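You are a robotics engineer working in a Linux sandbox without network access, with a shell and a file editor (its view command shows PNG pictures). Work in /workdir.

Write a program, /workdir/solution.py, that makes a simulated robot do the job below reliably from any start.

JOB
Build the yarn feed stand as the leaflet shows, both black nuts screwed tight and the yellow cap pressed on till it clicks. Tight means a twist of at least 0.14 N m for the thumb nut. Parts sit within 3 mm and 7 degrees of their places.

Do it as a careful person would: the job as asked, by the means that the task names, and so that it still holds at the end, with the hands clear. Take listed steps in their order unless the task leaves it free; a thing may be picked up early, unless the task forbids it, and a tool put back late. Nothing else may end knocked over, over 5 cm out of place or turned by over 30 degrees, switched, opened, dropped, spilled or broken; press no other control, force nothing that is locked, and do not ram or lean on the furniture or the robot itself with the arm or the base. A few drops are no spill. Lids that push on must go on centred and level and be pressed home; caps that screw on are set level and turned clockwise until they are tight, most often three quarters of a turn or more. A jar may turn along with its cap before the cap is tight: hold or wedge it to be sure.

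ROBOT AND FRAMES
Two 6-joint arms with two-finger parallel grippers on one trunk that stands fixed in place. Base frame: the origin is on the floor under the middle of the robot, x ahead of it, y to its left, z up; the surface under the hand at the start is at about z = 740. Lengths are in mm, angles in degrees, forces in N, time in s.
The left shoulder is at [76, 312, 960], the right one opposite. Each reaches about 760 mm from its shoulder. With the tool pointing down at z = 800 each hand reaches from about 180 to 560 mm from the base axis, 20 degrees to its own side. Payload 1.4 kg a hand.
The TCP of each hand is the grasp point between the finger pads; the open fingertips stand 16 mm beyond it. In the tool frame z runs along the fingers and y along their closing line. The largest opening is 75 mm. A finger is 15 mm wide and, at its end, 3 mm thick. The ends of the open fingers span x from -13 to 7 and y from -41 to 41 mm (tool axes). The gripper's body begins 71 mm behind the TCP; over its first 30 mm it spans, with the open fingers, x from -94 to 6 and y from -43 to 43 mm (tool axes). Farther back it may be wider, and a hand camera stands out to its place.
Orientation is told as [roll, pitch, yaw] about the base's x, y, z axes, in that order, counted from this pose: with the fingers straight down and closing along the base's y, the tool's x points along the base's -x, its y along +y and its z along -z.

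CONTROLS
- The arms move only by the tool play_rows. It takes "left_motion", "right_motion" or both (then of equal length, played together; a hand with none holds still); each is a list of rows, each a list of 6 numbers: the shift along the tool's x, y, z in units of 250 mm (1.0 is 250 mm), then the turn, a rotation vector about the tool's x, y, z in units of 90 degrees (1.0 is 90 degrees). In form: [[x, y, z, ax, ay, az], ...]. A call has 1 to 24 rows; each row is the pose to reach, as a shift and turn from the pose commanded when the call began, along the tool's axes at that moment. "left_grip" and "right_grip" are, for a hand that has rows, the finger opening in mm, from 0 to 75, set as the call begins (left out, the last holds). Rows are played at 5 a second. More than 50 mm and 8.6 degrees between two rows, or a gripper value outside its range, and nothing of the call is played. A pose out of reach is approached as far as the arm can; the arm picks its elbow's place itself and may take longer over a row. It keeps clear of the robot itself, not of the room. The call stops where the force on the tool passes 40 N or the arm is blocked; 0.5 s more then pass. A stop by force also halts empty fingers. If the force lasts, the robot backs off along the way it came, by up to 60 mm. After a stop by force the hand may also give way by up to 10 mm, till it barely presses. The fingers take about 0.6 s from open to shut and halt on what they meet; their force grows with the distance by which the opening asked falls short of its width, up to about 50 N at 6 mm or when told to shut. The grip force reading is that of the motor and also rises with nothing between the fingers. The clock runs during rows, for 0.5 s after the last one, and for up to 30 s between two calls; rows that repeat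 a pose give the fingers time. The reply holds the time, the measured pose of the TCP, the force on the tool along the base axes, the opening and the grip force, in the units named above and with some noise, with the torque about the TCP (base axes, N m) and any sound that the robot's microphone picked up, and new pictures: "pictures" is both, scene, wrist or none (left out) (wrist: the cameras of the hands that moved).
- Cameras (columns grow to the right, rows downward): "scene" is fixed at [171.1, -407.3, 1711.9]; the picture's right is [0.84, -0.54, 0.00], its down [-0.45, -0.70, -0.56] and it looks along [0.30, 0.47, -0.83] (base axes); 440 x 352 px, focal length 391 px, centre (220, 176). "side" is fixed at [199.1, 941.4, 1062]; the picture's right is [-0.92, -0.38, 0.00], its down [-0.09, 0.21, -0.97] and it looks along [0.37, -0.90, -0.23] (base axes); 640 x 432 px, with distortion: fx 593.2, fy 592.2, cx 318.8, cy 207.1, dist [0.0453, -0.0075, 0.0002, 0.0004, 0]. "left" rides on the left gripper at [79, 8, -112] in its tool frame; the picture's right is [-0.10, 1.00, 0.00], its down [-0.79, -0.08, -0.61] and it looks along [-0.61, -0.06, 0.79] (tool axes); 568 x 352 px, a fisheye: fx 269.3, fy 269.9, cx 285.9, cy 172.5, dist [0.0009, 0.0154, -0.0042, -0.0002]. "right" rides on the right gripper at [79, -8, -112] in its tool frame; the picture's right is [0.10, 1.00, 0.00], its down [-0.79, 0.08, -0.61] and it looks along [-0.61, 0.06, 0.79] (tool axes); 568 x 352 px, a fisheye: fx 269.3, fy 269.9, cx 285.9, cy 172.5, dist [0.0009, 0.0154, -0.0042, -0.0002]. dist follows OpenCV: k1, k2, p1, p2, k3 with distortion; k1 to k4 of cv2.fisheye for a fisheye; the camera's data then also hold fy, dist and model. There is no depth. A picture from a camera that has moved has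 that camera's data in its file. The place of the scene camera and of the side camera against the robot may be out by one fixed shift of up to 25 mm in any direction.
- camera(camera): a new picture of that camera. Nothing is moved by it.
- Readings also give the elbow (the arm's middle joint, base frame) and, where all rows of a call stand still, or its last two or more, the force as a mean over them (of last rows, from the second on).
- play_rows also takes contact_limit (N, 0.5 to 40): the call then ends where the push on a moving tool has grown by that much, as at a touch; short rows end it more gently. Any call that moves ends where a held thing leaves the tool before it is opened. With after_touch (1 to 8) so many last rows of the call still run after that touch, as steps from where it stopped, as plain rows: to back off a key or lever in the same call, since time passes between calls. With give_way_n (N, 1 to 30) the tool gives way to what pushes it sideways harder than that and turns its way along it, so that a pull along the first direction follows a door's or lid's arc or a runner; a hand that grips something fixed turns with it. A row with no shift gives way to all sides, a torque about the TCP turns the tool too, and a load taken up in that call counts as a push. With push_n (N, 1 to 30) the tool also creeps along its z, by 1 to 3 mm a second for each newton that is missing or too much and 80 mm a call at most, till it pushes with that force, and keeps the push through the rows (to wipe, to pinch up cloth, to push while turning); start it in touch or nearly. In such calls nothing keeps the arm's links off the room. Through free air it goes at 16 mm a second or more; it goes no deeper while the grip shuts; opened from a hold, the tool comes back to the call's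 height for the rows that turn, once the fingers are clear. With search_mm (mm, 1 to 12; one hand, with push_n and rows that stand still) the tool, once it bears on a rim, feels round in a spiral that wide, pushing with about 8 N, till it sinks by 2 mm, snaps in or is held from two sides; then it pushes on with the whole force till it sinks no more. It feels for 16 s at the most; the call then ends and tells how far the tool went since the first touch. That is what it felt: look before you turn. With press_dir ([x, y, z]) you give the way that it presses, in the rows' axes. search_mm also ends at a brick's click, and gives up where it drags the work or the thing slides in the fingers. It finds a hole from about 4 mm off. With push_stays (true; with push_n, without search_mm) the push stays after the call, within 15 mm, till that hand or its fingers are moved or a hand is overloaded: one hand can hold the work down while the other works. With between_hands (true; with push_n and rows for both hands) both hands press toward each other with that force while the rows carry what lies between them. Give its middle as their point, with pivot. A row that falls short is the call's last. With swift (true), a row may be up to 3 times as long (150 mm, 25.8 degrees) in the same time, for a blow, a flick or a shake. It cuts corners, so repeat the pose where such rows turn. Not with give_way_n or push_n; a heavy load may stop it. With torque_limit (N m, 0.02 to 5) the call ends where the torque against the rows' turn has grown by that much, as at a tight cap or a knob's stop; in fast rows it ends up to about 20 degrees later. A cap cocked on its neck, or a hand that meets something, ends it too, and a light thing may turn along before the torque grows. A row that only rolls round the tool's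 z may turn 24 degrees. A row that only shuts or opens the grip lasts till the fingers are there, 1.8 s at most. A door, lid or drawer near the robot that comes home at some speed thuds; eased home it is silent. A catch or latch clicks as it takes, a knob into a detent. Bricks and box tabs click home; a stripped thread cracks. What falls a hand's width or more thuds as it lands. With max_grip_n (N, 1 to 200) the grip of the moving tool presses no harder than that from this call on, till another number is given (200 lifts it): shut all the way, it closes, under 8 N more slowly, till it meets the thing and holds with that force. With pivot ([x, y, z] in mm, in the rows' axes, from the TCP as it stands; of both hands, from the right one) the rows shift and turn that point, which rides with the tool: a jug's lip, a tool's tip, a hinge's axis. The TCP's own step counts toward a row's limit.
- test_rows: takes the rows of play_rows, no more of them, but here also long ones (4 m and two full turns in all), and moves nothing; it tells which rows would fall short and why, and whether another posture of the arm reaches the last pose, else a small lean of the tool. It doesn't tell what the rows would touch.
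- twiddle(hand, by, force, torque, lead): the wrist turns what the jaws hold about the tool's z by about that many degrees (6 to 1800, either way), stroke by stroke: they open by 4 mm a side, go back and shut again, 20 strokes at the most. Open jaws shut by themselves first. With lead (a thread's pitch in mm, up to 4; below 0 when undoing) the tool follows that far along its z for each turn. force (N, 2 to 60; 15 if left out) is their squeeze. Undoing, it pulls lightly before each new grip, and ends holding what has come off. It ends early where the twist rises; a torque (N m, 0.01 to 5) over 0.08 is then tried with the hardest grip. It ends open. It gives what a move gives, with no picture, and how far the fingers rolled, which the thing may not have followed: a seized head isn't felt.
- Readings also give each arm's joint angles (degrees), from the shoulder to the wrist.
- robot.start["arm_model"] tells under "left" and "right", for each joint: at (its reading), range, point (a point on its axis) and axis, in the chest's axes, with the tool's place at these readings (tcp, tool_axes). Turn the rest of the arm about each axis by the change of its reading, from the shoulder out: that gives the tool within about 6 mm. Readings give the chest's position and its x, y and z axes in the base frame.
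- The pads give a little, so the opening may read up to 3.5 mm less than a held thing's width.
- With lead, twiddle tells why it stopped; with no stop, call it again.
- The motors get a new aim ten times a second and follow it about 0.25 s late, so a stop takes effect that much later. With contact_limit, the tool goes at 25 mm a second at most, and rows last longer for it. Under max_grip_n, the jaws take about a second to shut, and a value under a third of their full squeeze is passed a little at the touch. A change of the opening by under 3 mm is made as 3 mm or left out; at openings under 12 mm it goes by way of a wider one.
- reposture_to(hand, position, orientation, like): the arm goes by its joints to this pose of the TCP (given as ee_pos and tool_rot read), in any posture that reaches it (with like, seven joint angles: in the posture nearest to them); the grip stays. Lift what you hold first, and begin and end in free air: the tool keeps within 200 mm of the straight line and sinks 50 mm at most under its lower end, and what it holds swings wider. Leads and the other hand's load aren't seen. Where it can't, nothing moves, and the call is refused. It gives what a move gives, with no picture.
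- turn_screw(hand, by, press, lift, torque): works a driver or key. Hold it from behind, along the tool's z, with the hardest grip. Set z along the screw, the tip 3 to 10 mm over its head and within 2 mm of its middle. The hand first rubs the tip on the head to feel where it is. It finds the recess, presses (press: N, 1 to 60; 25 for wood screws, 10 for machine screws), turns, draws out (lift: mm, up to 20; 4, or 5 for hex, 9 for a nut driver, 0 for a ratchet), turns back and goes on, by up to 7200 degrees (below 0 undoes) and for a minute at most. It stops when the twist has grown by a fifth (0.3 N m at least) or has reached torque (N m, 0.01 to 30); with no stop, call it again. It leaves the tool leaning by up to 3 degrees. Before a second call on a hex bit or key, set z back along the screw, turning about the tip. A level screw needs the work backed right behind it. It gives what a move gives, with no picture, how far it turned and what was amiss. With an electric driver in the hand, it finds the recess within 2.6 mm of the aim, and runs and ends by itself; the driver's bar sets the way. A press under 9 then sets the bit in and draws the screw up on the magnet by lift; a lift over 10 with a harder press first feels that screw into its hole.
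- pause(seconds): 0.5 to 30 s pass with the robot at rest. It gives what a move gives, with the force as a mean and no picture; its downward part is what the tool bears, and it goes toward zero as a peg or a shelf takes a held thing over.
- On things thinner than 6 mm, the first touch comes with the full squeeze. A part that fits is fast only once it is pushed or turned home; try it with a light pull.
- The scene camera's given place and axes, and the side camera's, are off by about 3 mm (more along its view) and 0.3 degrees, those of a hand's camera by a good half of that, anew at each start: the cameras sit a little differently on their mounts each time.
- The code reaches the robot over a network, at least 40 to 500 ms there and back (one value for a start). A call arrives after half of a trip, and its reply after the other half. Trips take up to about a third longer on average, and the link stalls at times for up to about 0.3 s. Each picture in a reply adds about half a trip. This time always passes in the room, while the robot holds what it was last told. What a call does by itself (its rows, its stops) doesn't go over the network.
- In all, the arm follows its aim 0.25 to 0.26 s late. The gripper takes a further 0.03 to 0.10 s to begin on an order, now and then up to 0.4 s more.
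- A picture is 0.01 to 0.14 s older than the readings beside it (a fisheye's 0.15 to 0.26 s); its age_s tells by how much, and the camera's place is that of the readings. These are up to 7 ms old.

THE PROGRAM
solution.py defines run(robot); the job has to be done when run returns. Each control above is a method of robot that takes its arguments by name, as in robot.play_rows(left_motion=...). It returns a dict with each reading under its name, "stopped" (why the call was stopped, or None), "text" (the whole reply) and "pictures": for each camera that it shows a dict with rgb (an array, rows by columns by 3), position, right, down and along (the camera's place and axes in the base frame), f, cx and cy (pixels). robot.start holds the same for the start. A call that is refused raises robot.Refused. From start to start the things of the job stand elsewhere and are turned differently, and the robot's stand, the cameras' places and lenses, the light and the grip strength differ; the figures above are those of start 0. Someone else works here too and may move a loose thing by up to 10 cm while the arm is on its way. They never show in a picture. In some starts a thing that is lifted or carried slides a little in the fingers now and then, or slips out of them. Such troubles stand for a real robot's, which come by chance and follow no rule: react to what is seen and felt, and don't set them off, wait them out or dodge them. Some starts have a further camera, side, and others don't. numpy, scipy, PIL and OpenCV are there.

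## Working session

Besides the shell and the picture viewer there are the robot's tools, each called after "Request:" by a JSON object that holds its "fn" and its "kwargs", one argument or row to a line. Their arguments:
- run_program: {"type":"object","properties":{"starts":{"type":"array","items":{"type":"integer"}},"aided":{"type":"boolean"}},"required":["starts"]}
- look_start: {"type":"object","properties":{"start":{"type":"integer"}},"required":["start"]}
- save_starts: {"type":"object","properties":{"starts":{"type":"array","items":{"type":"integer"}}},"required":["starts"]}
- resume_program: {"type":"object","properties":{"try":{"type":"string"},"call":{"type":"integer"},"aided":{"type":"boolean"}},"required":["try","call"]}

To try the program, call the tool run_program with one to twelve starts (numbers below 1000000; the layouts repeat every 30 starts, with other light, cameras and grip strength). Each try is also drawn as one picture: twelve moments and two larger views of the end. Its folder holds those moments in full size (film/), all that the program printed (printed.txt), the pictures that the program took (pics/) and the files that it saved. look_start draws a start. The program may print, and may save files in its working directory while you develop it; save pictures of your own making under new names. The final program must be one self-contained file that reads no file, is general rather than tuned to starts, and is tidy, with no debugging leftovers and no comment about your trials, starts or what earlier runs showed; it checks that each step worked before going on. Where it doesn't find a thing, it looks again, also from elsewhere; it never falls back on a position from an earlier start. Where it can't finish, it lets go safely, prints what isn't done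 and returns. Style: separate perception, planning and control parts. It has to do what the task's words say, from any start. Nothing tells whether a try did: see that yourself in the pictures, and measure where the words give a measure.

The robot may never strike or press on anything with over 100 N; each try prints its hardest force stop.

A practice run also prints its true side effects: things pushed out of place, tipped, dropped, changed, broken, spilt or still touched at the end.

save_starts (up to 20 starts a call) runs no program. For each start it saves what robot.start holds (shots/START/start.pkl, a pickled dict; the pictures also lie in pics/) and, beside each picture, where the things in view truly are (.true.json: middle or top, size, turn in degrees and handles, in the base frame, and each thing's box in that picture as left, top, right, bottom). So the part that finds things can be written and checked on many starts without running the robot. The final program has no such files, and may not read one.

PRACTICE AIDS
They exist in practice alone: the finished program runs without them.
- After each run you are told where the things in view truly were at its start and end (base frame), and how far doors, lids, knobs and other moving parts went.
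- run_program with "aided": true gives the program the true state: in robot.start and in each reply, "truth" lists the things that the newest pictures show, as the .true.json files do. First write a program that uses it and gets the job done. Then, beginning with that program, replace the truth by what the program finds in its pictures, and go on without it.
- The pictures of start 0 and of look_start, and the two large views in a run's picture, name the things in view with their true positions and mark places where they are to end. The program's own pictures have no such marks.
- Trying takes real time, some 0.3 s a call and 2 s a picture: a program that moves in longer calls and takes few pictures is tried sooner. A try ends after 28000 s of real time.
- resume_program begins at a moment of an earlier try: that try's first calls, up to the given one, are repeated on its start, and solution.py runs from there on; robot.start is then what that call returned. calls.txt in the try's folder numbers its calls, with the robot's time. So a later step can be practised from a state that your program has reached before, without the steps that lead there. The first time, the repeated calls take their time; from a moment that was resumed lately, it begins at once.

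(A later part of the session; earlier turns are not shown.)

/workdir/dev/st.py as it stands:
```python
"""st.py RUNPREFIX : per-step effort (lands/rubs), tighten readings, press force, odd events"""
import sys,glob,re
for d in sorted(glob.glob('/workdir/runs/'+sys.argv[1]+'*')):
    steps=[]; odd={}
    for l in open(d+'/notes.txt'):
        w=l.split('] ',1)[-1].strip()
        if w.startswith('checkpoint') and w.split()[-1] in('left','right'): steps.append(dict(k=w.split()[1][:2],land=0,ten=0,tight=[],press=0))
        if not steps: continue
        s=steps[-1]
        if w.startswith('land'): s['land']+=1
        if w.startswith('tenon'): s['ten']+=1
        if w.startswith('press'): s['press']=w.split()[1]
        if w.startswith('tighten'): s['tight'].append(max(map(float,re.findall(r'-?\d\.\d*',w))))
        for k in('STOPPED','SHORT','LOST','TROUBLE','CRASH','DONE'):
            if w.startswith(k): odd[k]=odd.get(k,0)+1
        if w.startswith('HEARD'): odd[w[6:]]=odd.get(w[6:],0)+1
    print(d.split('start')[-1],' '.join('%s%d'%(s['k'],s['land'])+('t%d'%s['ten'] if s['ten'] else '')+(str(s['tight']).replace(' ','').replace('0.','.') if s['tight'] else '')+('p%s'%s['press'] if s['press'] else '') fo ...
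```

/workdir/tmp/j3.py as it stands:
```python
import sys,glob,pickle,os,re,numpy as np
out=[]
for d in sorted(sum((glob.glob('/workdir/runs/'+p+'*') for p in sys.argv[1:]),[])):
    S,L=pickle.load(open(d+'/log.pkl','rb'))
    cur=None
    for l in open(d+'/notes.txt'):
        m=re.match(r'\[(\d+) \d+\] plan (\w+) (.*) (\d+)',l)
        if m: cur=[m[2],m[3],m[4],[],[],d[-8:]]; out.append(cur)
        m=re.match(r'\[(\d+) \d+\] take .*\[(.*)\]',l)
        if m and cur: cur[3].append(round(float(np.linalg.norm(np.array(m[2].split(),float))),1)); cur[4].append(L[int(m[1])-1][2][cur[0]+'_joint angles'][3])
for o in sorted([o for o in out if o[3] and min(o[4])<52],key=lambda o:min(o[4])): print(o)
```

Request:
{"fn": "run_program", "kwargs": {
  "starts": [186,189,197,201,203,191,180,182,184,193,205,208],
  "aided": true
}}

```text
start 186: the program ran to its end; ended at 1621 s after 646 calls; force stops 0; side effects: none; picture: runs/025_start186/film.png
truly, at the start (base frame, mm): feed stand base middle [524.0, 36.0, 779.0], turned -88.0 degrees; tension disc middle [366.0, 278.0, 752.0], turned -76.0 degrees; wax ring middle [393.0, 172.0, 754.0], turned -76.0 degrees; brass weight middle [353.0, 332.0, 753.0], turned -76.0 degrees; cone seat middle [559.0, 217.0, 745.0], turned -96.0 degrees; yarn cone middle [757.0, -216.0, 785.0], turned -108.0 degrees; tension disc middle [378.0, -288.0, 752.0], turned -99.0 degrees; wax ring middle [396.0, -179.0, 754.0], turned -99.0 degrees; brass weight middle [369.0, -342.0, 753.0], turned -99.0 degrees; cone seat middle [562.0, -199.0, 745.0], turned -85.0 degrees; yarn cone middle [643.0, 241.0, 785.0], turned -92.0 degrees; square mast middle [711.0, -98.0, 837.0], turned -88.0 degrees; guide bar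 middle [497.0, 385.0, 747.0], turned -106.0 degrees; thumb nut middle [380.0, 225.0, 754.0], turned -76.0 degrees; thumb nut middle [387.0, -234.0, 754.0], turned -99.0 degrees; mast cap middle [517.0, -286.0, 748.0], turned -69.0 degrees
truly, at the end (base frame, mm): feed stand base middle [524.0, 36.0, 779.0], turned -88.0 degrees; tension disc middle [482.0, 80.0, 770.0], turned -88.0 degrees; wax ring middle [482.0, 80.0, 781.0], turned -83.0 degrees; brass weight middle [483.0, 80.0, 792.0], turned -110.0 degrees; cone seat middle [555.0, 128.0, 759.0], turned -106.0 degrees; yarn cone middle [555.0, 126.0, 810.0], turned -76.0 degrees; tension disc middle [485.0, -10.0, 770.0], turned -79.0 degrees; wax ring middle [486.0, -10.0, 781.0], turned -99.0 degrees; brass weight middle [486.0, -11.0, 792.0], turned -55.0 degrees; cone seat middle [562.0, -53.0, 759.0], turned -60.0 degrees; yarn cone middle [562.0, -51.0, 810.0], turned -134.0 degrees; square mast middle [559.0, 38.0, 845.0], turned -88.0 degrees; guide bar middle [559.0, 38.0, 921.0], turned 92.0 degrees; thumb nut middle [482.0, 80.0, 808.0], turned -67.0 degrees; thumb nut middle [486.0, -10.0, 808.0], turned -90.0 degrees; mast cap middle [559.0, 38.0, 936.0], turned -38.0 degrees
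red cone: a pose is out of the right arm's reach
red cone: the right arm did not finish a move: stopped in row 8 (right hand): the arm was blocked; the commanded pose is now the measured one
blue cone: the left arm did not finish a move: stopped in row 5 (left hand): the held thing left the tool; the commanded pose is now the measured one

start 189: the program ran to its end; ended at 3338 s after 1285 calls; force stops 0; side effects: none; picture: runs/025_start189/film.png
truly, at the start (base frame, mm): feed stand base middle [491.0, 85.0, 779.0], turned -87.0 degrees; tension disc middle [352.0, 370.0, 752.0], turned -89.0 degrees; wax ring middle [353.0, 260.0, 754.0], turned -89.0 degrees; brass weight middle [351.0, 425.0, 753.0], turned -89.0 degrees; cone seat middle [635.0, 188.0, 745.0], turned -79.0 degrees; yarn cone middle [700.0, -220.0, 785.0], turned -61.0 degrees; tension disc middle [395.0, -228.0, 752.0], turned -90.0 degrees; wax ring middle [395.0, -118.0, 754.0], turned -90.0 degrees; brass weight middle [395.0, -283.0, 753.0], turned -90.0 degrees; cone seat middle [613.0, -118.0, 745.0], turned -65.0 degrees; yarn cone middle [611.0, 350.0, 785.0], turned -114.0 degrees; square mast middle [713.0, -51.0, 837.0], turned -59.0 degrees; guide bar middle [471.0, 426.0, 747.0], turned -110.0 degrees; thumb nut middle [352.0, 315.0, 754.0], turned -89.0 degrees; thumb nut middle [395.0, -173.0, 754.0], turned -90.0 degrees; mast cap middle [546.0, -261.0, 748.0], turned -103.0 degrees
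truly, at the end (base frame, mm): feed stand base middle [491.0, 85.0, 779.0], turned -87.0 degrees; tension disc middle [449.0, 128.0, 770.0], turned -123.0 degrees; wax ring middle [449.0, 127.0, 781.0], turned -105.0 degrees; brass weight middle [448.0, 128.0, 792.0], turned -122.0 degrees; cone seat middle [522.0, 176.0, 759.0], turned -82.0 degrees; yarn cone middle [523.0, 176.0, 810.0], turned -20.0 degrees; tension disc middle [453.0, 37.0, 770.0], turned -101.0 degrees; wax ring middle [453.0, 38.0, 781.0], turned -123.0 degrees; brass weight middle [454.0, 37.0, 792.0], turned -90.0 degrees; cone seat middle [530.0, -4.0, 759.0], turned -49.0 degrees; yarn cone middle [530.0, -4.0, 810.0], turned -151.0 degrees; square mast middle [526.0, 86.0, 845.0], turned -87.0 degrees; guide bar middle [526.0, 86.0, 921.0], turned 95.0 degrees; thumb nut middle [449.0, 128.0, 808.0], turned -104.0 degrees; thumb nut middle [453.0, 38.0, 808.0], turned -32.0 degrees; mast cap middle [526.0, 86.0, 936.0], turned -65.0 degrees
guide bar: the guide bar is not where it was
cap: the cap does not sit on the mast
cap: no cap is to be seen
cap: no cap is to be seen
cap: no cap is to be seen
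cap: no cap is to be seen
cap: no cap is to be seen
cap: no cap is to be seen
cap: no cap is to be seen
cap: no cap is to be seen
cap: no cap is to be seen
cap: no cap is to be seen
cap: no cap is to be seen
GAVE UP the cap could not be fitted

start 197: the program ran to its end; ended at 1579 s after 622 calls; force stops 0; side effects: none; picture: runs/025_start197/film.png
truly, at the start (base frame, mm): feed stand base middle [511.0, 30.0, 779.0], turned -93.0 degrees; tension disc middle [355.0, 289.0, 752.0], turned -82.0 degrees; wax ring middle [371.0, 180.0, 754.0], turned -82.0 degrees; brass weight middle [348.0, 344.0, 753.0], turned -82.0 degrees; cone seat middle [645.0, 84.0, 745.0], turned -98.0 degrees; yarn cone middle [779.0, -135.0, 785.0], turned -91.0 degrees; tension disc middle [357.0, -179.0, 752.0], turned -98.0 degrees; wax ring middle [373.0, -70.0, 754.0], turned -98.0 degrees; brass weight middle [349.0, -233.0, 753.0], turned -98.0 degrees; cone seat middle [515.0, -164.0, 745.0], turned -109.0 degrees; yarn cone middle [639.0, 188.0, 785.0], turned -96.0 degrees; square mast middle [660.0, -163.0, 837.0], turned -116.0 degrees; guide bar middle [631.0, 406.0, 747.0], turned -86.0 degrees; thumb nut middle [363.0, 235.0, 754.0], turned -82.0 degrees; thumb nut middle [365.0, -125.0, 754.0], turned -98.0 degrees; mast cap middle [484.0, -239.0, 748.0], turned -105.0 degrees
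truly, at the end (base frame, mm): feed stand base middle [511.0, 30.0, 779.0], turned -93.0 degrees; tension disc middle [474.0, 78.0, 770.0], turned -106.0 degrees; wax ring middle [473.0, 77.0, 781.0], turned -100.0 degrees; brass weight middle [474.0, 78.0, 792.0], turned -119.0 degrees; cone seat middle [552.0, 118.0, 759.0], turned -68.0 degrees; yarn cone middle [552.0, 118.0, 810.0], turned -67.0 degrees; tension disc middle [469.0, -13.0, 770.0], turned -94.0 degrees; wax ring middle [469.0, -12.0, 781.0], turned -101.0 degrees; brass weight middle [468.0, -13.0, 792.0], turned -76.0 degrees; cone seat middle [541.0, -62.0, 759.0], turned -99.0 degrees; yarn cone middle [540.0, -62.0, 810.0], turned -123.0 degrees; square mast middle [546.0, 28.0, 845.0], turned -93.0 degrees; guide bar middle [546.0, 28.0, 921.0], turned 88.0 degrees; thumb nut middle [474.0, 77.0, 808.0], turned -77.0 degrees; thumb nut middle [469.0, -13.0, 808.0], turned -66.0 degrees; mast cap middle [546.0, 28.0, 936.0], turned -79.0 degrees

start 201: the program ran to its end; ended at 1519 s after 610 calls; force stops 0; side effects: none; picture: runs/025_start201/film.png
truly, at the start (base frame, mm): feed stand base middle [494.0, 28.0, 779.0], turned -94.0 degrees; tension disc middle [359.0, 323.0, 752.0], turned -55.0 degrees; wax ring middle [422.0, 233.0, 754.0], turned -55.0 degrees; brass weight middle [328.0, 369.0, 753.0], turned -55.0 degrees; cone seat middle [641.0, 208.0, 745.0], turned -105.0 degrees; yarn cone middle [638.0, -303.0, 785.0], turned -116.0 degrees; tension disc middle [393.0, -258.0, 752.0], turned -121.0 degrees; wax ring middle [450.0, -164.0, 754.0], turned -121.0 degrees; brass weight middle [365.0, -305.0, 753.0], turned -121.0 degrees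; cone seat middle [633.0, -54.0, 745.0], turned -121.0 degrees; yarn cone middle [649.0, 114.0, 785.0], turned -104.0 degrees; square mast middle [739.0, -73.0, 837.0], turned -107.0 degrees; guide bar middle [576.0, 406.0, 747.0], turned -85.0 degrees; thumb nut middle [390.0, 278.0, 754.0], turned -55.0 degrees; thumb nut middle [422.0, -211.0, 754.0], turned -121.0 degrees; mast cap middle [527.0, -300.0, 748.0], turned -107.0 degrees
truly, at the end (base frame, mm): feed stand base middle [494.0, 28.0, 779.0], turned -94.0 degrees; tension disc middle [458.0, 76.0, 770.0], turned -83.0 degrees; wax ring middle [458.0, 75.0, 781.0], turned -87.0 degrees; brass weight middle [458.0, 76.0, 792.0], turned -103.0 degrees; cone seat middle [537.0, 115.0, 759.0], turned -119.0 degrees; yarn cone middle [537.0, 115.0, 810.0], turned -73.0 degrees; tension disc middle [451.0, -14.0, 770.0], turned -91.0 degrees; wax ring middle [451.0, -14.0, 781.0], turned -107.0 degrees; brass weight middle [451.0, -14.0, 792.0], turned -93.0 degrees; cone seat middle [523.0, -64.0, 759.0], turned -108.0 degrees; yarn cone middle [522.0, -65.0, 810.0], turned -115.0 degrees; square mast middle [530.0, 25.0, 845.0], turned -94.0 degrees; guide bar middle [530.0, 25.0, 921.0], turned -95.0 degrees; thumb nut middle [458.0, 76.0, 808.0], turned -54.0 degrees; thumb nut middle [451.0, -14.0, 808.0], turned -73.0 degrees; mast cap middle [530.0, 25.0, 936.0], turned -67.0 degrees
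guide bar: the left arm did not finish a move: stopped in row 3 (left hand): the held thing left the tool; the commanded pose is now the measured one

start 203: the program ran to its end; ended at 1438 s after 609 calls; force stops 0; side effects: none; picture: runs/025_start203/film.png
truly, at the start (base frame, mm): feed stand base middle [543.0, 31.0, 779.0], turned -89.0 degrees; tension disc middle [379.0, 241.0, 752.0], turned -74.0 degrees; wax ring middle [409.0, 135.0, 754.0], turned -74.0 degrees; brass weight middle [364.0, 294.0, 753.0], turned -74.0 degrees; cone seat middle [508.0, 219.0, 745.0], turned -88.0 degrees; yarn cone middle [649.0, -313.0, 785.0], turned -123.0 degrees; tension disc middle [407.0, -173.0, 752.0], turned -89.0 degrees; wax ring middle [405.0, -64.0, 754.0], turned -89.0 degrees; brass weight middle [409.0, -228.0, 753.0], turned -89.0 degrees; cone seat middle [482.0, -151.0, 745.0], turned -93.0 degrees; yarn cone middle [600.0, 305.0, 785.0], turned -84.0 degrees; square mast middle [752.0, -120.0, 837.0], turned -81.0 degrees; guide bar middle [515.0, 404.0, 747.0], turned -101.0 degrees; thumb nut middle [394.0, 188.0, 754.0], turned -74.0 degrees; thumb nut middle [406.0, -118.0, 754.0], turned -89.0 degrees; mast cap middle [680.0, -235.0, 748.0], turned -109.0 degrees
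truly, at the end (base frame, mm): feed stand base middle [543.0, 31.0, 779.0], turned -89.0 degrees; tension disc middle [503.0, 75.0, 770.0], turned -89.0 degrees; wax ring middle [502.0, 75.0, 781.0], turned -78.0 degrees; brass weight middle [503.0, 75.0, 792.0], turned -91.0 degrees; cone seat middle [577.0, 121.0, 759.0], turned -87.0 degrees; yarn cone middle [579.0, 120.0, 810.0], turned -83.0 degrees; tension disc middle [504.0, -15.0, 770.0], turned -83.0 degrees; wax ring middle [504.0, -15.0, 781.0], turned -88.0 degrees; brass weight middle [503.0, -15.0, 792.0], turned -67.0 degrees; cone seat middle [580.0, -59.0, 759.0], turned -98.0 degrees; yarn cone middle [578.0, -58.0, 810.0], turned -119.0 degrees; square mast middle [578.0, 31.0, 845.0], turned -89.0 degrees; guide bar middle [578.0, 31.0, 921.0], turned 92.0 degrees; thumb nut middle [503.0, 75.0, 808.0], turned -44.0 degrees; thumb nut middle [504.0, -15.0, 808.0], turned -74.0 degrees; mast cap middle [578.0, 31.0, 936.0], turned -83.0 degrees

start 191: the program ran to its end; ended at 1550 s after 600 calls; force stops 0; side effects: none; picture: runs/025_start191/film.png
truly, at the start (base frame, mm): feed stand base middle [501.0, 22.0, 779.0], turned -90.0 degrees; tension disc middle [444.0, 309.0, 752.0], turned -97.0 degrees; wax ring middle [430.0, 200.0, 754.0], turned -97.0 degrees; brass weight middle [451.0, 363.0, 753.0], turned -97.0 degrees; cone seat middle [554.0, 204.0, 745.0], turned -80.0 degrees; yarn cone middle [696.0, -178.0, 785.0], turned -122.0 degrees; tension disc middle [367.0, -254.0, 752.0], turned -94.0 degrees; wax ring middle [374.0, -144.0, 754.0], turned -94.0 degrees; brass weight middle [363.0, -309.0, 753.0], turned -94.0 degrees; cone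 seat middle [602.0, -179.0, 745.0], turned -98.0 degrees; yarn cone middle [637.0, 261.0, 785.0], turned -105.0 degrees; square mast middle [707.0, -50.0, 837.0], turned -102.0 degrees; guide bar middle [590.0, 410.0, 747.0], turned -116.0 degrees; thumb nut middle [437.0, 254.0, 754.0], turned -97.0 degrees; thumb nut middle [370.0, -199.0, 754.0], turned -94.0 degrees; mast cap middle [442.0, -191.0, 748.0], turned -66.0 degrees
truly, at the end (base frame, mm): feed stand base middle [501.0, 22.0, 779.0], turned -90.0 degrees; tension disc middle [461.0, 67.0, 770.0], turned -141.0 degrees; wax ring middle [460.0, 68.0, 781.0], turned -117.0 degrees; brass weight middle [461.0, 68.0, 792.0], turned -137.0 degrees; cone seat middle [536.0, 112.0, 759.0], turned -91.0 degrees; yarn cone middle [536.0, 112.0, 810.0], turned -89.0 degrees; tension disc middle [461.0, -23.0, 770.0], turned -68.0 degrees; wax ring middle [462.0, -23.0, 781.0], turned -83.0 degrees; brass weight middle [461.0, -23.0, 792.0], turned -38.0 degrees; cone seat middle [536.0, -68.0, 759.0], turned -85.0 degrees; yarn cone middle [535.0, -67.0, 810.0], turned -140.0 degrees; square mast middle [536.0, 22.0, 845.0], turned -90.0 degrees; guide bar middle [536.0, 23.0, 921.0], turned 90.0 degrees; thumb nut middle [461.0, 67.0, 808.0], turned -100.0 degrees; thumb nut middle [461.0, -23.0, 808.0], turned -49.0 degrees; mast cap middle [536.0, 22.0, 936.0], turned -48.0 degrees

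start 180: the program ran to its end; ended at 1532 s after 658 calls; force stops 0; side effects: none; picture: runs/025_start180/film.png
truly, at the start (base frame, mm): feed stand base middle [494.0, 27.0, 779.0], turned -89.0 degrees; tension disc middle [480.0, 360.0, 752.0], turned -96.0 degrees; wax ring middle [469.0, 250.0, 754.0], turned -96.0 degrees; brass weight middle [486.0, 414.0, 753.0], turned -96.0 degrees; cone seat middle [590.0, 250.0, 745.0], turned -100.0 degrees; yarn cone middle [734.0, -234.0, 785.0], turned -63.0 degrees; tension disc middle [488.0, -258.0, 752.0], turned -90.0 degrees; wax ring middle [488.0, -148.0, 754.0], turned -90.0 degrees; brass weight middle [488.0, -313.0, 753.0], turned -90.0 degrees; cone seat middle [606.0, -158.0, 745.0], turned -90.0 degrees; yarn cone middle [650.0, 165.0, 785.0], turned -128.0 degrees; square mast middle [735.0, -97.0, 837.0], turned -106.0 degrees; guide bar middle [593.0, 416.0, 747.0], turned -96.0 degrees; thumb nut middle [475.0, 305.0, 754.0], turned -96.0 degrees; thumb nut middle [488.0, -203.0, 754.0], turned -90.0 degrees; mast cap middle [431.0, -228.0, 748.0], turned -71.0 degrees
truly, at the end (base frame, mm): feed stand base middle [494.0, 27.0, 779.0], turned -89.0 degrees; tension disc middle [452.0, 71.0, 770.0], turned -135.0 degrees; wax ring middle [453.0, 71.0, 781.0], turned -119.0 degrees; brass weight middle [453.0, 71.0, 792.0], turned -144.0 degrees; cone seat middle [527.0, 118.0, 759.0], turned -117.0 degrees; yarn cone middle [527.0, 117.0, 810.0], turned -26.0 degrees; tension disc middle [454.0, -19.0, 770.0], turned -61.0 degrees; wax ring middle [455.0, -19.0, 781.0], turned -64.0 degrees; brass weight middle [454.0, -19.0, 792.0], turned -36.0 degrees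; cone seat middle [530.0, -63.0, 759.0], turned -76.0 degrees; yarn cone middle [530.0, -63.0, 810.0], turned -153.0 degrees; square mast middle [529.0, 27.0, 845.0], turned -89.0 degrees; guide bar middle [528.0, 27.0, 921.0], turned 91.0 degrees; thumb nut middle [453.0, 71.0, 808.0], turned -116.0 degrees; thumb nut middle [455.0, -19.0, 808.0], turned -47.0 degrees; mast cap middle [529.0, 27.0, 936.0], turned -47.0 degrees

start 182: the program ran to its end; ended at 1499 s after 624 calls; force stops 0; side effects: none; picture: runs/025_start182/film.png
truly, at the start (base frame, mm): feed stand base middle [505.0, 30.0, 779.0], turned -90.0 degrees; tension disc middle [461.0, 350.0, 752.0], turned -78.0 degrees; wax ring middle [485.0, 242.0, 754.0], turned -78.0 degrees; brass weight middle [450.0, 403.0, 753.0], turned -78.0 degrees; cone seat middle [639.0, 147.0, 745.0], turned -75.0 degrees; yarn cone middle [746.0, -201.0, 785.0], turned -116.0 degrees; tension disc middle [369.0, -198.0, 752.0], turned -95.0 degrees; wax ring middle [378.0, -89.0, 754.0], turned -95.0 degrees; brass weight middle [365.0, -253.0, 753.0], turned -95.0 degrees; cone seat middle [492.0, -188.0, 745.0], turned -80.0 degrees; yarn cone middle [643.0, 270.0, 785.0], turned -89.0 degrees; square mast middle [643.0, -187.0, 837.0], turned -101.0 degrees; guide bar middle [558.0, 423.0, 747.0], turned -94.0 degrees; thumb nut middle [473.0, 296.0, 754.0], turned -78.0 degrees; thumb nut middle [374.0, -144.0, 754.0], turned -95.0 degrees; mast cap middle [596.0, -298.0, 748.0], turned -60.0 degrees
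truly, at the end (base frame, mm): feed stand base middle [505.0, 30.0, 779.0], turned -90.0 degrees; tension disc middle [465.0, 75.0, 770.0], turned -112.0 degrees; wax ring middle [465.0, 75.0, 781.0], turned -100.0 degrees; brass weight middle [465.0, 75.0, 792.0], turned -122.0 degrees; cone seat middle [540.0, 119.0, 759.0], turned -70.0 degrees; yarn cone middle [541.0, 119.0, 810.0], turned -112.0 degrees; tension disc middle [465.0, -16.0, 770.0], turned -76.0 degrees; wax ring middle [465.0, -15.0, 781.0], turned -92.0 degrees; brass weight middle [465.0, -15.0, 792.0], turned -68.0 degrees; cone seat middle [540.0, -61.0, 759.0], turned -68.0 degrees; yarn cone middle [540.0, -62.0, 810.0], turned -123.0 degrees; square mast middle [540.0, 30.0, 845.0], turned -90.0 degrees; guide bar middle [540.0, 29.0, 921.0], turned 91.0 degrees; thumb nut middle [465.0, 75.0, 808.0], turned -72.0 degrees; thumb nut middle [465.0, -15.0, 808.0], turned -71.0 degrees; mast cap middle [540.0, 30.0, 936.0], turned -27.0 degrees

start 184: the program ran to its end; ended at 2277 s after 822 calls; force stops 0; side effects: none; picture: runs/025_start184/film.png
truly, at the start (base frame, mm): feed stand base middle [499.0, 24.0, 779.0], turned -88.0 degrees; tension disc middle [372.0, 319.0, 752.0], turned -62.0 degrees; wax ring middle [423.0, 222.0, 754.0], turned -62.0 degrees; brass weight middle [346.0, 368.0, 753.0], turned -62.0 degrees; cone seat middle [515.0, 227.0, 745.0], turned -75.0 degrees; yarn cone middle [669.0, -241.0, 785.0], turned -95.0 degrees; tension disc middle [380.0, -273.0, 752.0], turned -88.0 degrees; wax ring middle [375.0, -163.0, 754.0], turned -88.0 degrees; brass weight middle [382.0, -328.0, 753.0], turned -88.0 degrees; cone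 seat middle [507.0, -185.0, 745.0], turned -89.0 degrees; yarn cone middle [643.0, 162.0, 785.0], turned -123.0 degrees; square mast middle [688.0, -140.0, 837.0], turned -61.0 degrees; guide bar middle [545.0, 420.0, 747.0], turned -103.0 degrees; thumb nut middle [397.0, 271.0, 754.0], turned -62.0 degrees; thumb nut middle [377.0, -218.0, 754.0], turned -88.0 degrees; mast cap middle [474.0, -296.0, 748.0], turned -128.0 degrees
truly, at the end (base frame, mm): feed stand base middle [499.0, 24.0, 779.0], turned -88.0 degrees; tension disc middle [458.0, 68.0, 770.0], turned -104.0 degrees; wax ring middle [457.0, 67.0, 781.0], turned -87.0 degrees; brass weight middle [458.0, 68.0, 792.0], turned -106.0 degrees; cone seat middle [530.0, 116.0, 759.0], turned -87.0 degrees; yarn cone middle [532.0, 115.0, 810.0], turned -59.0 degrees; tension disc middle [461.0, -23.0, 770.0], turned -57.0 degrees; wax ring middle [461.0, -23.0, 781.0], turned -66.0 degrees; brass weight middle [461.0, -23.0, 792.0], turned -37.0 degrees; cone seat middle [538.0, -65.0, 759.0], turned -77.0 degrees; yarn cone middle [538.0, -66.0, 810.0], turned -148.0 degrees; square mast middle [534.0, 25.0, 845.0], turned -88.0 degrees; guide bar middle [534.0, 25.0, 921.0], turned 92.0 degrees; thumb nut middle [457.0, 67.0, 808.0], turned -59.0 degrees; thumb nut middle [461.0, -23.0, 808.0], turned -47.0 degrees; mast cap middle [534.0, 25.0, 936.0], turned -93.0 degrees
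thumb nut: the thumb nut does not go on
guide bar: the bar does not go over the tenon

start 193: the program ran to its end; ended at 1351 s after 567 calls; force stops 0; side effects: none; picture: runs/025_start193/film.png
truly, at the start (base frame, mm): feed stand base middle [507.0, 27.0, 779.0], turned -89.0 degrees; tension disc middle [388.0, 336.0, 752.0], turned -87.0 degrees; wax ring middle [393.0, 226.0, 754.0], turned -87.0 degrees; brass weight middle [385.0, 391.0, 753.0], turned -87.0 degrees; cone seat middle [513.0, 251.0, 745.0], turned -98.0 degrees; yarn cone middle [706.0, -261.0, 785.0], turned -66.0 degrees; tension disc middle [365.0, -177.0, 752.0], turned -98.0 degrees; wax ring middle [379.0, -67.0, 754.0], turned -98.0 degrees; brass weight middle [358.0, -231.0, 753.0], turned -98.0 degrees; cone seat middle [662.0, -42.0, 745.0], turned -81.0 degrees; yarn cone middle [637.0, 234.0, 785.0], turned -75.0 degrees; square mast middle [677.0, -131.0, 837.0], turned -75.0 degrees; guide bar middle [575.0, 393.0, 747.0], turned -89.0 degrees; thumb nut middle [390.0, 281.0, 754.0], turned -87.0 degrees; thumb nut middle [372.0, -122.0, 754.0], turned -98.0 degrees; mast cap middle [505.0, -285.0, 748.0], turned -64.0 degrees
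truly, at the end (base frame, mm): feed stand base middle [506.0, 27.0, 779.0], turned -89.0 degrees; tension disc middle [466.0, 72.0, 770.0], turned -121.0 degrees; wax ring middle [466.0, 72.0, 781.0], turned -102.0 degrees; brass weight middle [466.0, 72.0, 792.0], turned -129.0 degrees; cone seat middle [540.0, 118.0, 759.0], turned -112.0 degrees; yarn cone middle [542.0, 117.0, 810.0], turned -28.0 degrees; tension disc middle [467.0, -18.0, 770.0], turned -77.0 degrees; wax ring middle [467.0, -18.0, 781.0], turned -99.0 degrees; brass weight middle [468.0, -18.0, 792.0], turned -75.0 degrees; cone seat middle [543.0, -63.0, 759.0], turned -68.0 degrees; yarn cone middle [542.0, -63.0, 810.0], turned -104.0 degrees; square mast middle [541.0, 28.0, 845.0], turned -89.0 degrees; guide bar middle [541.0, 28.0, 921.0], turned 91.0 degrees; thumb nut middle [466.0, 72.0, 808.0], turned -92.0 degrees; thumb nut middle [467.0, -18.0, 808.0], turned -69.0 degrees; mast cap middle [541.0, 28.0, 936.0], turned -31.0 degrees

start 205: the program ran to its end; ended at 1814 s after 657 calls; force stops 0; side effects: none; picture: runs/025_start205/film.png
truly, at the start (base frame, mm): feed stand base middle [498.0, 36.0, 779.0], turned -89.0 degrees; tension disc middle [427.0, 361.0, 752.0], turned -73.0 degrees; wax ring middle [458.0, 255.0, 754.0], turned -73.0 degrees; brass weight middle [411.0, 414.0, 753.0], turned -73.0 degrees; cone seat middle [567.0, 246.0, 745.0], turned -84.0 degrees; yarn cone middle [621.0, -240.0, 785.0], turned -101.0 degrees; tension disc middle [435.0, -270.0, 752.0], turned -74.0 degrees; wax ring middle [404.0, -164.0, 754.0], turned -74.0 degrees; brass weight middle [450.0, -323.0, 753.0], turned -74.0 degrees; cone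 seat middle [554.0, -154.0, 745.0], turned -103.0 degrees; yarn cone middle [637.0, 150.0, 785.0], turned -71.0 degrees; square mast middle [711.0, -98.0, 837.0], turned -86.0 degrees; guide bar middle [614.0, 413.0, 747.0], turned -98.0 degrees; thumb nut middle [442.0, 308.0, 754.0], turned -73.0 degrees; thumb nut middle [420.0, -217.0, 754.0], turned -74.0 degrees; mast cap middle [663.0, -167.0, 748.0], turned -81.0 degrees
truly, at the end (base frame, mm): feed stand base middle [498.0, 36.0, 779.0], turned -89.0 degrees; tension disc middle [458.0, 80.0, 770.0], turned -107.0 degrees; wax ring middle [457.0, 81.0, 781.0], turned -82.0 degrees; brass weight middle [458.0, 81.0, 792.0], turned -104.0 degrees; cone seat middle [532.0, 126.0, 759.0], turned -99.0 degrees; yarn cone middle [532.0, 124.0, 810.0], turned -67.0 degrees; tension disc middle [459.0, -10.0, 770.0], turned -49.0 degrees; wax ring middle [459.0, -10.0, 781.0], turned -56.0 degrees; brass weight middle [459.0, -10.0, 792.0], turned -25.0 degrees; cone seat middle [534.0, -54.0, 759.0], turned -102.0 degrees; yarn cone middle [533.0, -55.0, 810.0], turned -93.0 degrees; square mast middle [533.0, 36.0, 845.0], turned -89.0 degrees; guide bar middle [533.0, 35.0, 921.0], turned 91.0 degrees; thumb nut middle [458.0, 80.0, 808.0], turned -71.0 degrees; thumb nut middle [459.0, -10.0, 808.0], turned -34.0 degrees; mast cap middle [533.0, 36.0, 936.0], turned -60.0 degrees

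start 208: the program ran to its end; ended at 1498 s after 571 calls; force stops 0; side effects: none; picture: runs/025_start208/film.png
truly, at the start (base frame, mm): feed stand base middle [515.0, 30.0, 779.0], turned -86.0 degrees; tension disc middle [427.0, 319.0, 752.0], turned -98.0 degrees; wax ring middle [411.0, 211.0, 754.0], turned -98.0 degrees; brass weight middle [435.0, 374.0, 753.0], turned -98.0 degrees; cone seat middle [552.0, 221.0, 745.0], turned -93.0 degrees; yarn cone middle [636.0, -228.0, 785.0], turned -81.0 degrees; tension disc middle [372.0, -251.0, 752.0], turned -53.0 degrees; wax ring middle [306.0, -163.0, 754.0], turned -53.0 degrees; brass weight middle [405.0, -295.0, 753.0], turned -53.0 degrees; cone seat middle [530.0, -200.0, 745.0], turned -96.0 degrees; yarn cone middle [631.0, 215.0, 785.0], turned -86.0 degrees; square mast middle [727.0, -170.0, 837.0], turned -92.0 degrees; guide bar middle [524.0, 396.0, 747.0], turned -83.0 degrees; thumb nut middle [419.0, 265.0, 754.0], turned -98.0 degrees; thumb nut middle [339.0, -207.0, 754.0], turned -53.0 degrees; mast cap middle [611.0, -153.0, 748.0], turned -65.0 degrees
truly, at the end (base frame, mm): feed stand base middle [515.0, 30.0, 779.0], turned -86.0 degrees; tension disc middle [472.0, 73.0, 770.0], turned -140.0 degrees; wax ring middle [473.0, 72.0, 781.0], turned -113.0 degrees; brass weight middle [473.0, 72.0, 792.0], turned -139.0 degrees; cone seat middle [545.0, 122.0, 759.0], turned -103.0 degrees; yarn cone middle [546.0, 123.0, 810.0], turned -47.0 degrees; tension disc middle [478.0, -18.0, 770.0], turned -28.0 degrees; wax ring middle [478.0, -18.0, 781.0], turned -52.0 degrees; brass weight middle [478.0, -18.0, 792.0], turned -18.0 degrees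; cone seat middle [557.0, -58.0, 759.0], turned -82.0 degrees; yarn cone middle [557.0, -58.0, 810.0], turned -114.0 degrees; square mast middle [550.0, 32.0, 845.0], turned -86.0 degrees; guide bar middle [550.0, 32.0, 921.0], turned 94.0 degrees; thumb nut middle [473.0, 72.0, 808.0], turned -103.0 degrees; thumb nut middle [478.0, -18.0, 808.0], turned -27.0 degrees; mast cap middle [550.0, 32.0, 936.0], turned -46.0 degrees
guide bar: there is no clear route for the right arm
```

```bash
cd /workdir; python3 dev/st.py 025; grep -n -A60 "checkpoint cap right" runs/025_start189/notes.txt | cut -c1-170 | head -70; python3 tmp/j3.py 025 | head -20; grep -h "shifted.*block" runs/025_*/notes.txt | cut -c1-120
```

```text
180 te0 te0 wa0 wa0 br0 br0 th0[.34] th0[.07,.35] co0 co0 re0 bl0 ma0 gu0t1 ca0p14 snap:1 DONE:1
182 te0 te0 wa0 wa0 br0 br0 th0[.3] th0[.25,.42] co0 co0 re0 bl0 ma0 gu0t3 ca0p16 SHORT:1 snap:1 DONE:1
184 te0 te0 wa0 wa0 br0 br0 th0[.3] th0[.1,.31] co0 co0 re0 bl0 ma0 gu0t13 ca0p16 TROUB:2 snap:1 DONE:1
186 te0 te0 wa0 wa0 br0 br0 th0[.31] th0[.34] co0 co0 re0 bl0 ma0 gu0t1 ca0p14 TROUB:3 STOPP:2 LOST:1 snap:1 DONE:1
189 te0 te0 wa0 wa0 br0 br0 th0[.31] th0[.07,.33] co0 co0 re0 bl0 ma0 gu0t2 ca0p12 LOST:4 STOPP:4 TROUB:14 snap:1
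191 te0 te0 wa0 wa0 br0 br0 th0[.3] th0[.08,.37] co0 co0 re0 bl0 ma0 gu0t3 ca0p16 snap:1 DONE:1
193 te0 te0 wa0 wa0 br0 br0 th0[.34] th0[.1,.29] co0 co0 re0 bl0 ma0 gu0t1 ca0p14 snap:1 DONE:1
197 te0 te0 wa0 wa0 br0 br0 th0[.32] th0[.09,.33] co0 co0 re0 bl0 ma0 gu0t2 ca0p14 snap:1 DONE:1
201 te0 te0 wa0 wa0 br0 br0 th0[.32] th0[.31] co0 co0 re0 bl0 ma0 gu0t3 ca0p12 STOPP:1 TROUB:1 LOST:2 snap:1 DONE:1
203 te0 te0 wa0 wa0 br0 br0 th0[.32] th0[.3] co0 co0 re0 bl0 ma0 gu0t1 ca0p16 snap:1 DONE:1
205 te0 te0 wa0 wa0 br0 br0 th0[.32] th0[.09,.36] co0 co0 re0 bl0 ma0 gu0t1 ca0p18 LOST:1 snap:1 DONE:1
208 te0 te0 wa0 wa0 br0 br0 th0[.34] th0[.42] co0 co0 re0 bl0 ma0 gu0t1 ca0p18 TROUB:1 snap:1 DONE:1
353:[619 1635] checkpoint cap right
354-[619 1635] taker [np.float64(0.6)]
355-[619 1635] plan right cap 45
356-[625 1656] take cap [-5.6  -1.51 -1.28]
357-[627 1662] take cap [-2.62 -1.27 -0.54]
358-[629 1667] take cap [-0.79 -1.44 -0.2 ]
359-[631 1670]   shut True 20.7 [10.69  0.15 16.93]
360-[632 1672]   lifted [-1.8  -0.86 18.35] [0.11 0.27 0.05]
361-[636 1683] held cap True True [ 9.48  0.15 19.15] 20.7 0.51
362-[638 1689] held cap True True [ 9.43  0.16 19.21] 20.7 0.34
363-[638 1689] checkpoint cap held
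364-[639 1693]    entered? [0.71 3.17] -0.1 -0.1 [-2.  -1.   0.4]
365-[640 1699]    entered? [-1.2   5.25] 0.2 0.2 [-0.6 -0.6  2.8]
366-[641 1704]    entered? [-1.87  6.43] 0.3 0.3 [0.  0.6 3.3]
367-[643 1709] held cap True True [ 9.36  0.18 19.13] 20.7 0.33
368-[644 1714]    entered? [0.27 2.26] -0.5 -0.5 [0.1 0.3 1.2]
369-[645 1719]    entered? [-1.86  2.24] 0.1 0.1 [-0.1  0.   2.8]
370-[646 1725]    entered? [-1.53  4.27] 0.3 0.3 [-1.4 -0.1  2.1]
371-[649 1732] held cap True True [ 9.56  0.19 18.83] 20.7 0.38
372-[650 1736]    entered? [2.46 3.63] -0.3 -0.3 [ 0.  -0.7  1.5]
373-[651 1742]    entered? [0.96 3.53] 0.6 0.6 [0.4 0.1 2.3]
374-[652 1747]    entered? [-0.13  4.28] 0.8 0.8 [-1.2 -0.8  2.3]
375-[654 1752] held cap True True [ 9.42  0.2  18.7 ] 20.7 0.36
376-[655 1756]    entered? [-0.35  3.43] -0.4 -0.4 [-2.2 -2.1  0.4]
377-[656 1762]    entered? [-1.83  5.2 ] 0.0 0.0 [1.  0.1 4.3]
378-[657 1768]    entered? [-2.97  5.66] 0.1 0.1 [-2.1 -0.6  2. ]
379-[660 1775] held cap True True [ 9.17  0.26 18.91] 20.7 0.35
380-[661 1779]    entered? [0.36 2.53] -0.1 -0.1 [0.  1.  2.3]
381-[662 1785]    entered? [-0.83  3.41] 0.3 0.3 [0.8 1.5 3.5]
382-[663 1790]    entered? [-1.34  4.02] 0.5 0.5 [-0.7  0.3  2.5]
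383-[665 1795] held cap True True [ 8.98  0.27 18.79] 20.7 0.34
384-[666 1800]    entered? [0.95 2.61] -0.5 -0.5 [-1.1  1.2  1.3]
385-[667 1805]    entered? [-0.19  2.38] 0.1 0.1 [-1.1 -0.8  3. ]
386-[668 1811]    entered? [-1.8   2.96] 0.3 0.3 [-0.8 -0.9  2.3]
387-[671 1818] held cap True True [ 8.97  0.29 18.81] 20.7 0.37
388-[672 1822]    entered? [0.31 0.08] 0.2 0.2 [-2.1 -2.4 -0.3]
389-[674 1829]    entered? [ 3.91 -2.47] 1.0 -0.1 [-2.7  -2.97  0.72]
390-[675 1835]    entered? [ 3.92 -1.23] -0.1 -0.1 [-2.7 -2.2  1.7]
391-[677 1840] held cap True True [ 8.86  0.29 18.86] 21.1 0.35
392-[678 1844]    entered? [2.03 2.84] 0.1 0.1 [-2.1 -2.1  0.2]
393-[680 1851]    entered? [ 2.23 -1.32] 1.0 -0.4 [-1.73 -2.17  1.65]
394-[681 1858]    entered? [ 3.97 -3.73] 7.6 7.6 [-0.4 -0.2  0.9]
395-[683 1861]   press 4 [-1.3 -1.   5.9] [-0.05  0.06  0.03]
396-[684 1862]   press 6 [-0.6 -0.1  8.3] [-0.02  0.03 -0.01]
397-[685 1864]   press 8 [-1.5 -1.1  9.8] [-0.03  0.03  0.02]
398-[686 1865]   press 10 [-0.7  0.4 13.3] [-0.05  0.07 -0.01]
399-[687 1866] HEARD snap
400-[687 1866]   press 12 [-1.7 -1.  14.7] [-0.07  0.07  0.02]
401-[691 1874] shifted left cap [ 2.4 -3.   2.   1.9  3.5 -0. ] 0.71 69
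402-[691 1874] confirm True [ 2.71 -2.81  1.67] 0.6
403-[695 1884] confirm True [ 2.31 -2.12  2.18] 0.6
404-[699 1893] confirm True [ 2.02 -1.7   2.12] 0.8
405-[703 1904] confirm True [ 1.86 -1.39  2.17] 0.9
406-[706 1913] LOST cap [519.  62. 928.]
407-[706 1913] TROUBLE the cap does not sit on the mast
408-[712 1923] search ['cap'] [519.22  61.65 740.  ]
409-[715 1932] search ['cap'] [500.  80. 740.]
410-[717 1936] search ['cap'] [500. -80. 740.]
411-[720 1944] search ['cap'] [670.  80. 740.]
412-[723 1952] search ['cap'] [500. 240. 740.]
413-[725 1956] search ['cap'] [330.  80. 740.]
['right', 'red cone', '65', [9.0], [30.4], 'start186']
['right', 'cone seat', '40', [5.8, 2.1], [38.4, 38.8], 'start193']
['right', 'red cone', '70', [9.2, 7.3, 7.8, 6.3], [43.9, 42.8, 41.4, 41.0], 'start186']
['left', 'guide bar', '36', [5.5, 1.7], [47.1, 45.8], 'start197']
['right', 'cap', '45', [2.3, 1.7], [47.1, 46.3], 'start205']
['right', 'mast', '80', [2.9, 3.4, 2.0], [47.4, 47.1, 47.3], 'start201']
['left', 'guide bar', '36', [2.3], [47.4], 'start205']
['left', 'guide bar', '12', [2.7], [47.7], 'start182']
['left', 'guide bar', '36', [2.0], [47.8], 'start193']
['left', 'guide bar', '20', [3.8, 2.6], [48.3, 48.0], 'start180']
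['left', 'guide bar', '12', [4.7, 1.9], [48.1, 48.4], 'start201']
['left', 'cone seat', '35', [6.1, 1.4], [49.0, 48.2], 'start197']
['right', 'red cone', '68', [5.3, 5.0, 3.8, 3.6], [49.6, 49.4, 49.8, 49.7], 'start197']
['right', 'red cone', '50', [4.6, 2.3, 4.8, 3.6], [51.1, 50.4, 50.1, 50.9], 'start180']
['left', 'cone seat', '30', [4.1, 4.5, 2.6], [50.3, 51.5, 51.8], 'start182']
['left', 'guide bar', '12', [1.5], [50.5], 'start201']
['right', 'mast', '75', [4.2, 3.1, 3.0, 1.7], [51.2, 50.9, 50.6, 51.0], 'start191']
['left', 'cone seat', '30', [2.3], [50.7], 'start189']
['right', 'mast', '75', [6.9, 3.5, 5.9, 1.5], [51.7, 51.7, 51.1, 51.1], 'start205']
['right', 'mast', '45', [5.4, 1.0], [51.8, 51.6], 'start197']
[1004 2649] shifted right block [ -3.2 -14.7   0.1   0.    0.   -0.2] 0.38 6
[1007 2657] shifted left block [ 4.2 15.1  0.   0.   0.   1.4] 0.62 9
[581 1453] shifted right block [-3.1 -8.8 -0.1  0.   0.   0.4] 0.78 36
[594 1483] shifted right block [3.1 5.8 0.  0.  0.  0.3] 0.53 19
```

```bash
cd /workdir && grep -h -A3 "plan.*mast" runs/025_*/notes.txt >/dev/null; for d in runs/025_*; do echo $d; sed -n '/checkpoint mast/,/checkpoint guide/p' $d/notes.txt | grep -E "lifted|entered|shut" | cut -c1-120 | head -7; done
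```

```text
runs/025_start180
[565 1318]   shut True 17.6 [119.19   0.05  27.06]
[566 1319]   lifted [0.72 0.   7.74] [-0.16 -0.3   0.28]
[567 1321]   lifted [ 0.05  0.02 19.01] [-0.16 -0.16  0.17]
[569 1324]   lifted [-0.13  0.2  39.05] [-0.08  0.3  -0.11]
[576 1341]    entered? [ 0.2  -0.47] 3.9 4.1 [-0.59 -0.02 -0.51]
runs/025_start182
[521 1245]   shut True 17.6 [84.36  0.15 85.08]
[523 1248]   lifted [0.44 0.6  9.24] [-0.08  0.12 -0.01]
[526 1253]   lifted [-0.47  0.11 21.32] [ 0.09  0.24 -0.15]
[528 1256]   lifted [ 0.86 -0.09 40.28] [-0.01 -0.11  0.08]
[535 1274]    entered? [-0.18  0.15] 3.2 3.4 [-0.69 -0.39 -0.7 ]
runs/025_start184
[615 1641]   shut True 17.5 [91.71  0.67 77.58]
[616 1643]   lifted [1.93 0.43 9.69] [ 0.22 -0.18 -0.11]
[618 1646]   lifted [-0.66 -0.03 24.  ] [ 0.06  0.2  -0.1 ]
[620 1650]   lifted [-0.37  0.16 39.74] [ 0.1   0.34 -0.13]
[627 1668]    entered? [-0.1   0.09] 4.6 4.9 [-1.84 -1.48 -1.13]
runs/025_start186
[537 1335]   shut True 17.4 [117.96   0.56  37.48]
[539 1338]   lifted [ 0.06 -0.23 10.97] [-0.07 -0.02  0.19]
[541 1342]   lifted [-1.24  0.17 20.24] [-0.2   0.29  0.01]
[543 1345]   lifted [-0.25  0.24 38.39] [-0.14  0.25  0.05]
[550 1364]    entered? [0.57 1.  ] 1.5 1.0 [-3.48 -2.25 -0.22]
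[551 1371]    entered? [-0.94 -1.24] 7.2 7.2 [-0.1 -0.5 -0.2]
runs/025_start189
[538 1437]   shut True 17.3 [106.79   0.65  59.53]
[543 1445]   lifted [-0.63  0.16 10.3 ] [ 0.08 -0.05 -0.07]
[547 1451]   lifted [-0.08  0.12 20.39] [0.07 0.13 0.01]
[551 1457]   lifted [ 0.83  0.03 41.94] [ 0.1  -0.33 -0.05]
[558 1476]    entered? [-0.    0.76] 2.0 1.8 [-2.57 -1.9  -0.23]
[559 1483]    entered? [-0.06 -0.6 ] 7.5 7.5 [-1.4 -2.4 -1.2]
runs/025_start191
[497 1283]   shut True 17.6 [119.27   0.55  27.37]
[500 1288]   lifted [-0.4   1.03 11.52] [-0.09 -0.15  0.35]
[502 1292]   lifted [ 0.76  1.46 23.43] [-0.11  0.03  0.18]
[505 1296]   lifted [ 0.08 -0.27 39.27] [-0.1   0.2  -0.06]
[512 1315]    entered? [0.37 0.53] 2.6 2.8 [-3.34 -1.2   0.83]
[513 1322]    entered? [ 0.3  -0.32] 10.0 10.0 [ 0.5 -0.4  0.1]
runs/025_start193
[476 1137]   shut True 17.4 [84.89  0.64 87.35]
[478 1140]   lifted [ 0.48 -0.29  7.36] [ 0.01 -0.05 -0.02]
[480 1143]   lifted [-0.47 -0.5  20.58] [-0.01  0.21 -0.01]
[481 1145]   lifted [-0.7   0.69 39.11] [ 0.    0.15 -0.01]
[488 1163]    entered? [-0.87  0.31] 3.0 2.5 [-2.26 -1.47 -0.82]
[489 1169]    entered? [-0.37 -1.06] 8.8 8.8 [-1.3 -0.9 -1.5]
runs/025_start197
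[507 1253]   shut True 17.4 [76.04  0.27 94.43]
[509 1256]   lifted [-1.17  0.35  7.69] [ 0.13  0.17 -0.07]
[511 1260]   lifted [ 1.37 -0.42 24.19] [-0.01 -0.26  0.08]
[513 1263]   lifted [ 0.3  -0.61 40.74] [ 0.03 -0.22  0.07]
[519 1282]    entered? [0.91 0.46] 5.5 5.5 [-3.7 -3.1 -2.9]
runs/025_start201
[488 1215]   shut True 17.4 [119.92   0.58  16.65]
[490 1218]   lifted [-0.86  0.51  7.47] [-0.12  0.26 -0.25]
[493 1224]   lifted [-1.01  0.01 18.82] [-0.07  0.26 -0.04]
[495 1228]   lifted [ 0.    0.02 41.22] [-0.15  0.24 -0.05]
[502 1246]    entered? [-0.2   0.31] 2.6 2.8 [-3.2  -2.15  0.29]
[503 1252]    entered? [-1.3  -1.59] 7.7 7.7 [ 0.3 -0.9  0.3]
runs/025_start203
[514 1206]   shut True 17.5 [114.29   0.44  38.77]
[515 1208]   lifted [-0.06 -0.14  7.04] [-0.04  0.03 -0.02]
[517 1211]   lifted [-0.61 -0.53 21.01] [ 0.    0.38 -0.04]
[519 1214]   lifted [-0.7  -0.96 37.94] [-0.02  0.52 -0.04]
[526 1231]    entered? [0.81 1.64] 2.2 2.4 [-3.06 -1.54  0.02]
[527 1237]    entered? [-1.52 -0.31] 6.5 6.5 [-0.1 -0.8 -0.2]
runs/025_start205
[558 1538]   shut True 17.5 [118.61   0.66  29.02]
[559 1541]   lifted [ 0.14 -0.36  9.01] [-0.12  0.04  0.05]
[560 1542]   lifted [-0.63  0.99 23.6 ] [-0.1  -0.11  0.12]
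[562 1546]   lifted [ 0.42  0.67 38.55] [-0.01  0.34 -0.01]
[569 1568]    entered? [-0.93  0.18] 2.4 2.2 [-2.06 -0.83 -0.12]
[570 1574]    entered? [ 0.46 -0.32] 8.2 8.2 [-0.7 -0.7 -0.6]
runs/025_start208
[463 1205]   shut True 17.5 [105.9    0.66  60.1 ]
[465 1209]   lifted [ 1.43  0.39 12.3 ] [-0.06 -0.18  0.14]
[468 1214]   lifted [-0.56  1.19 22.43] [-0.19  0.05  0.  ]
[469 1216]   lifted [ 1.03  1.2  38.89] [-0.08  0.14  0.07]
[475 1234]    entered? [ 0.44 -0.02] 5.3 5.3 [-1.8 -2.  -0.3]
```

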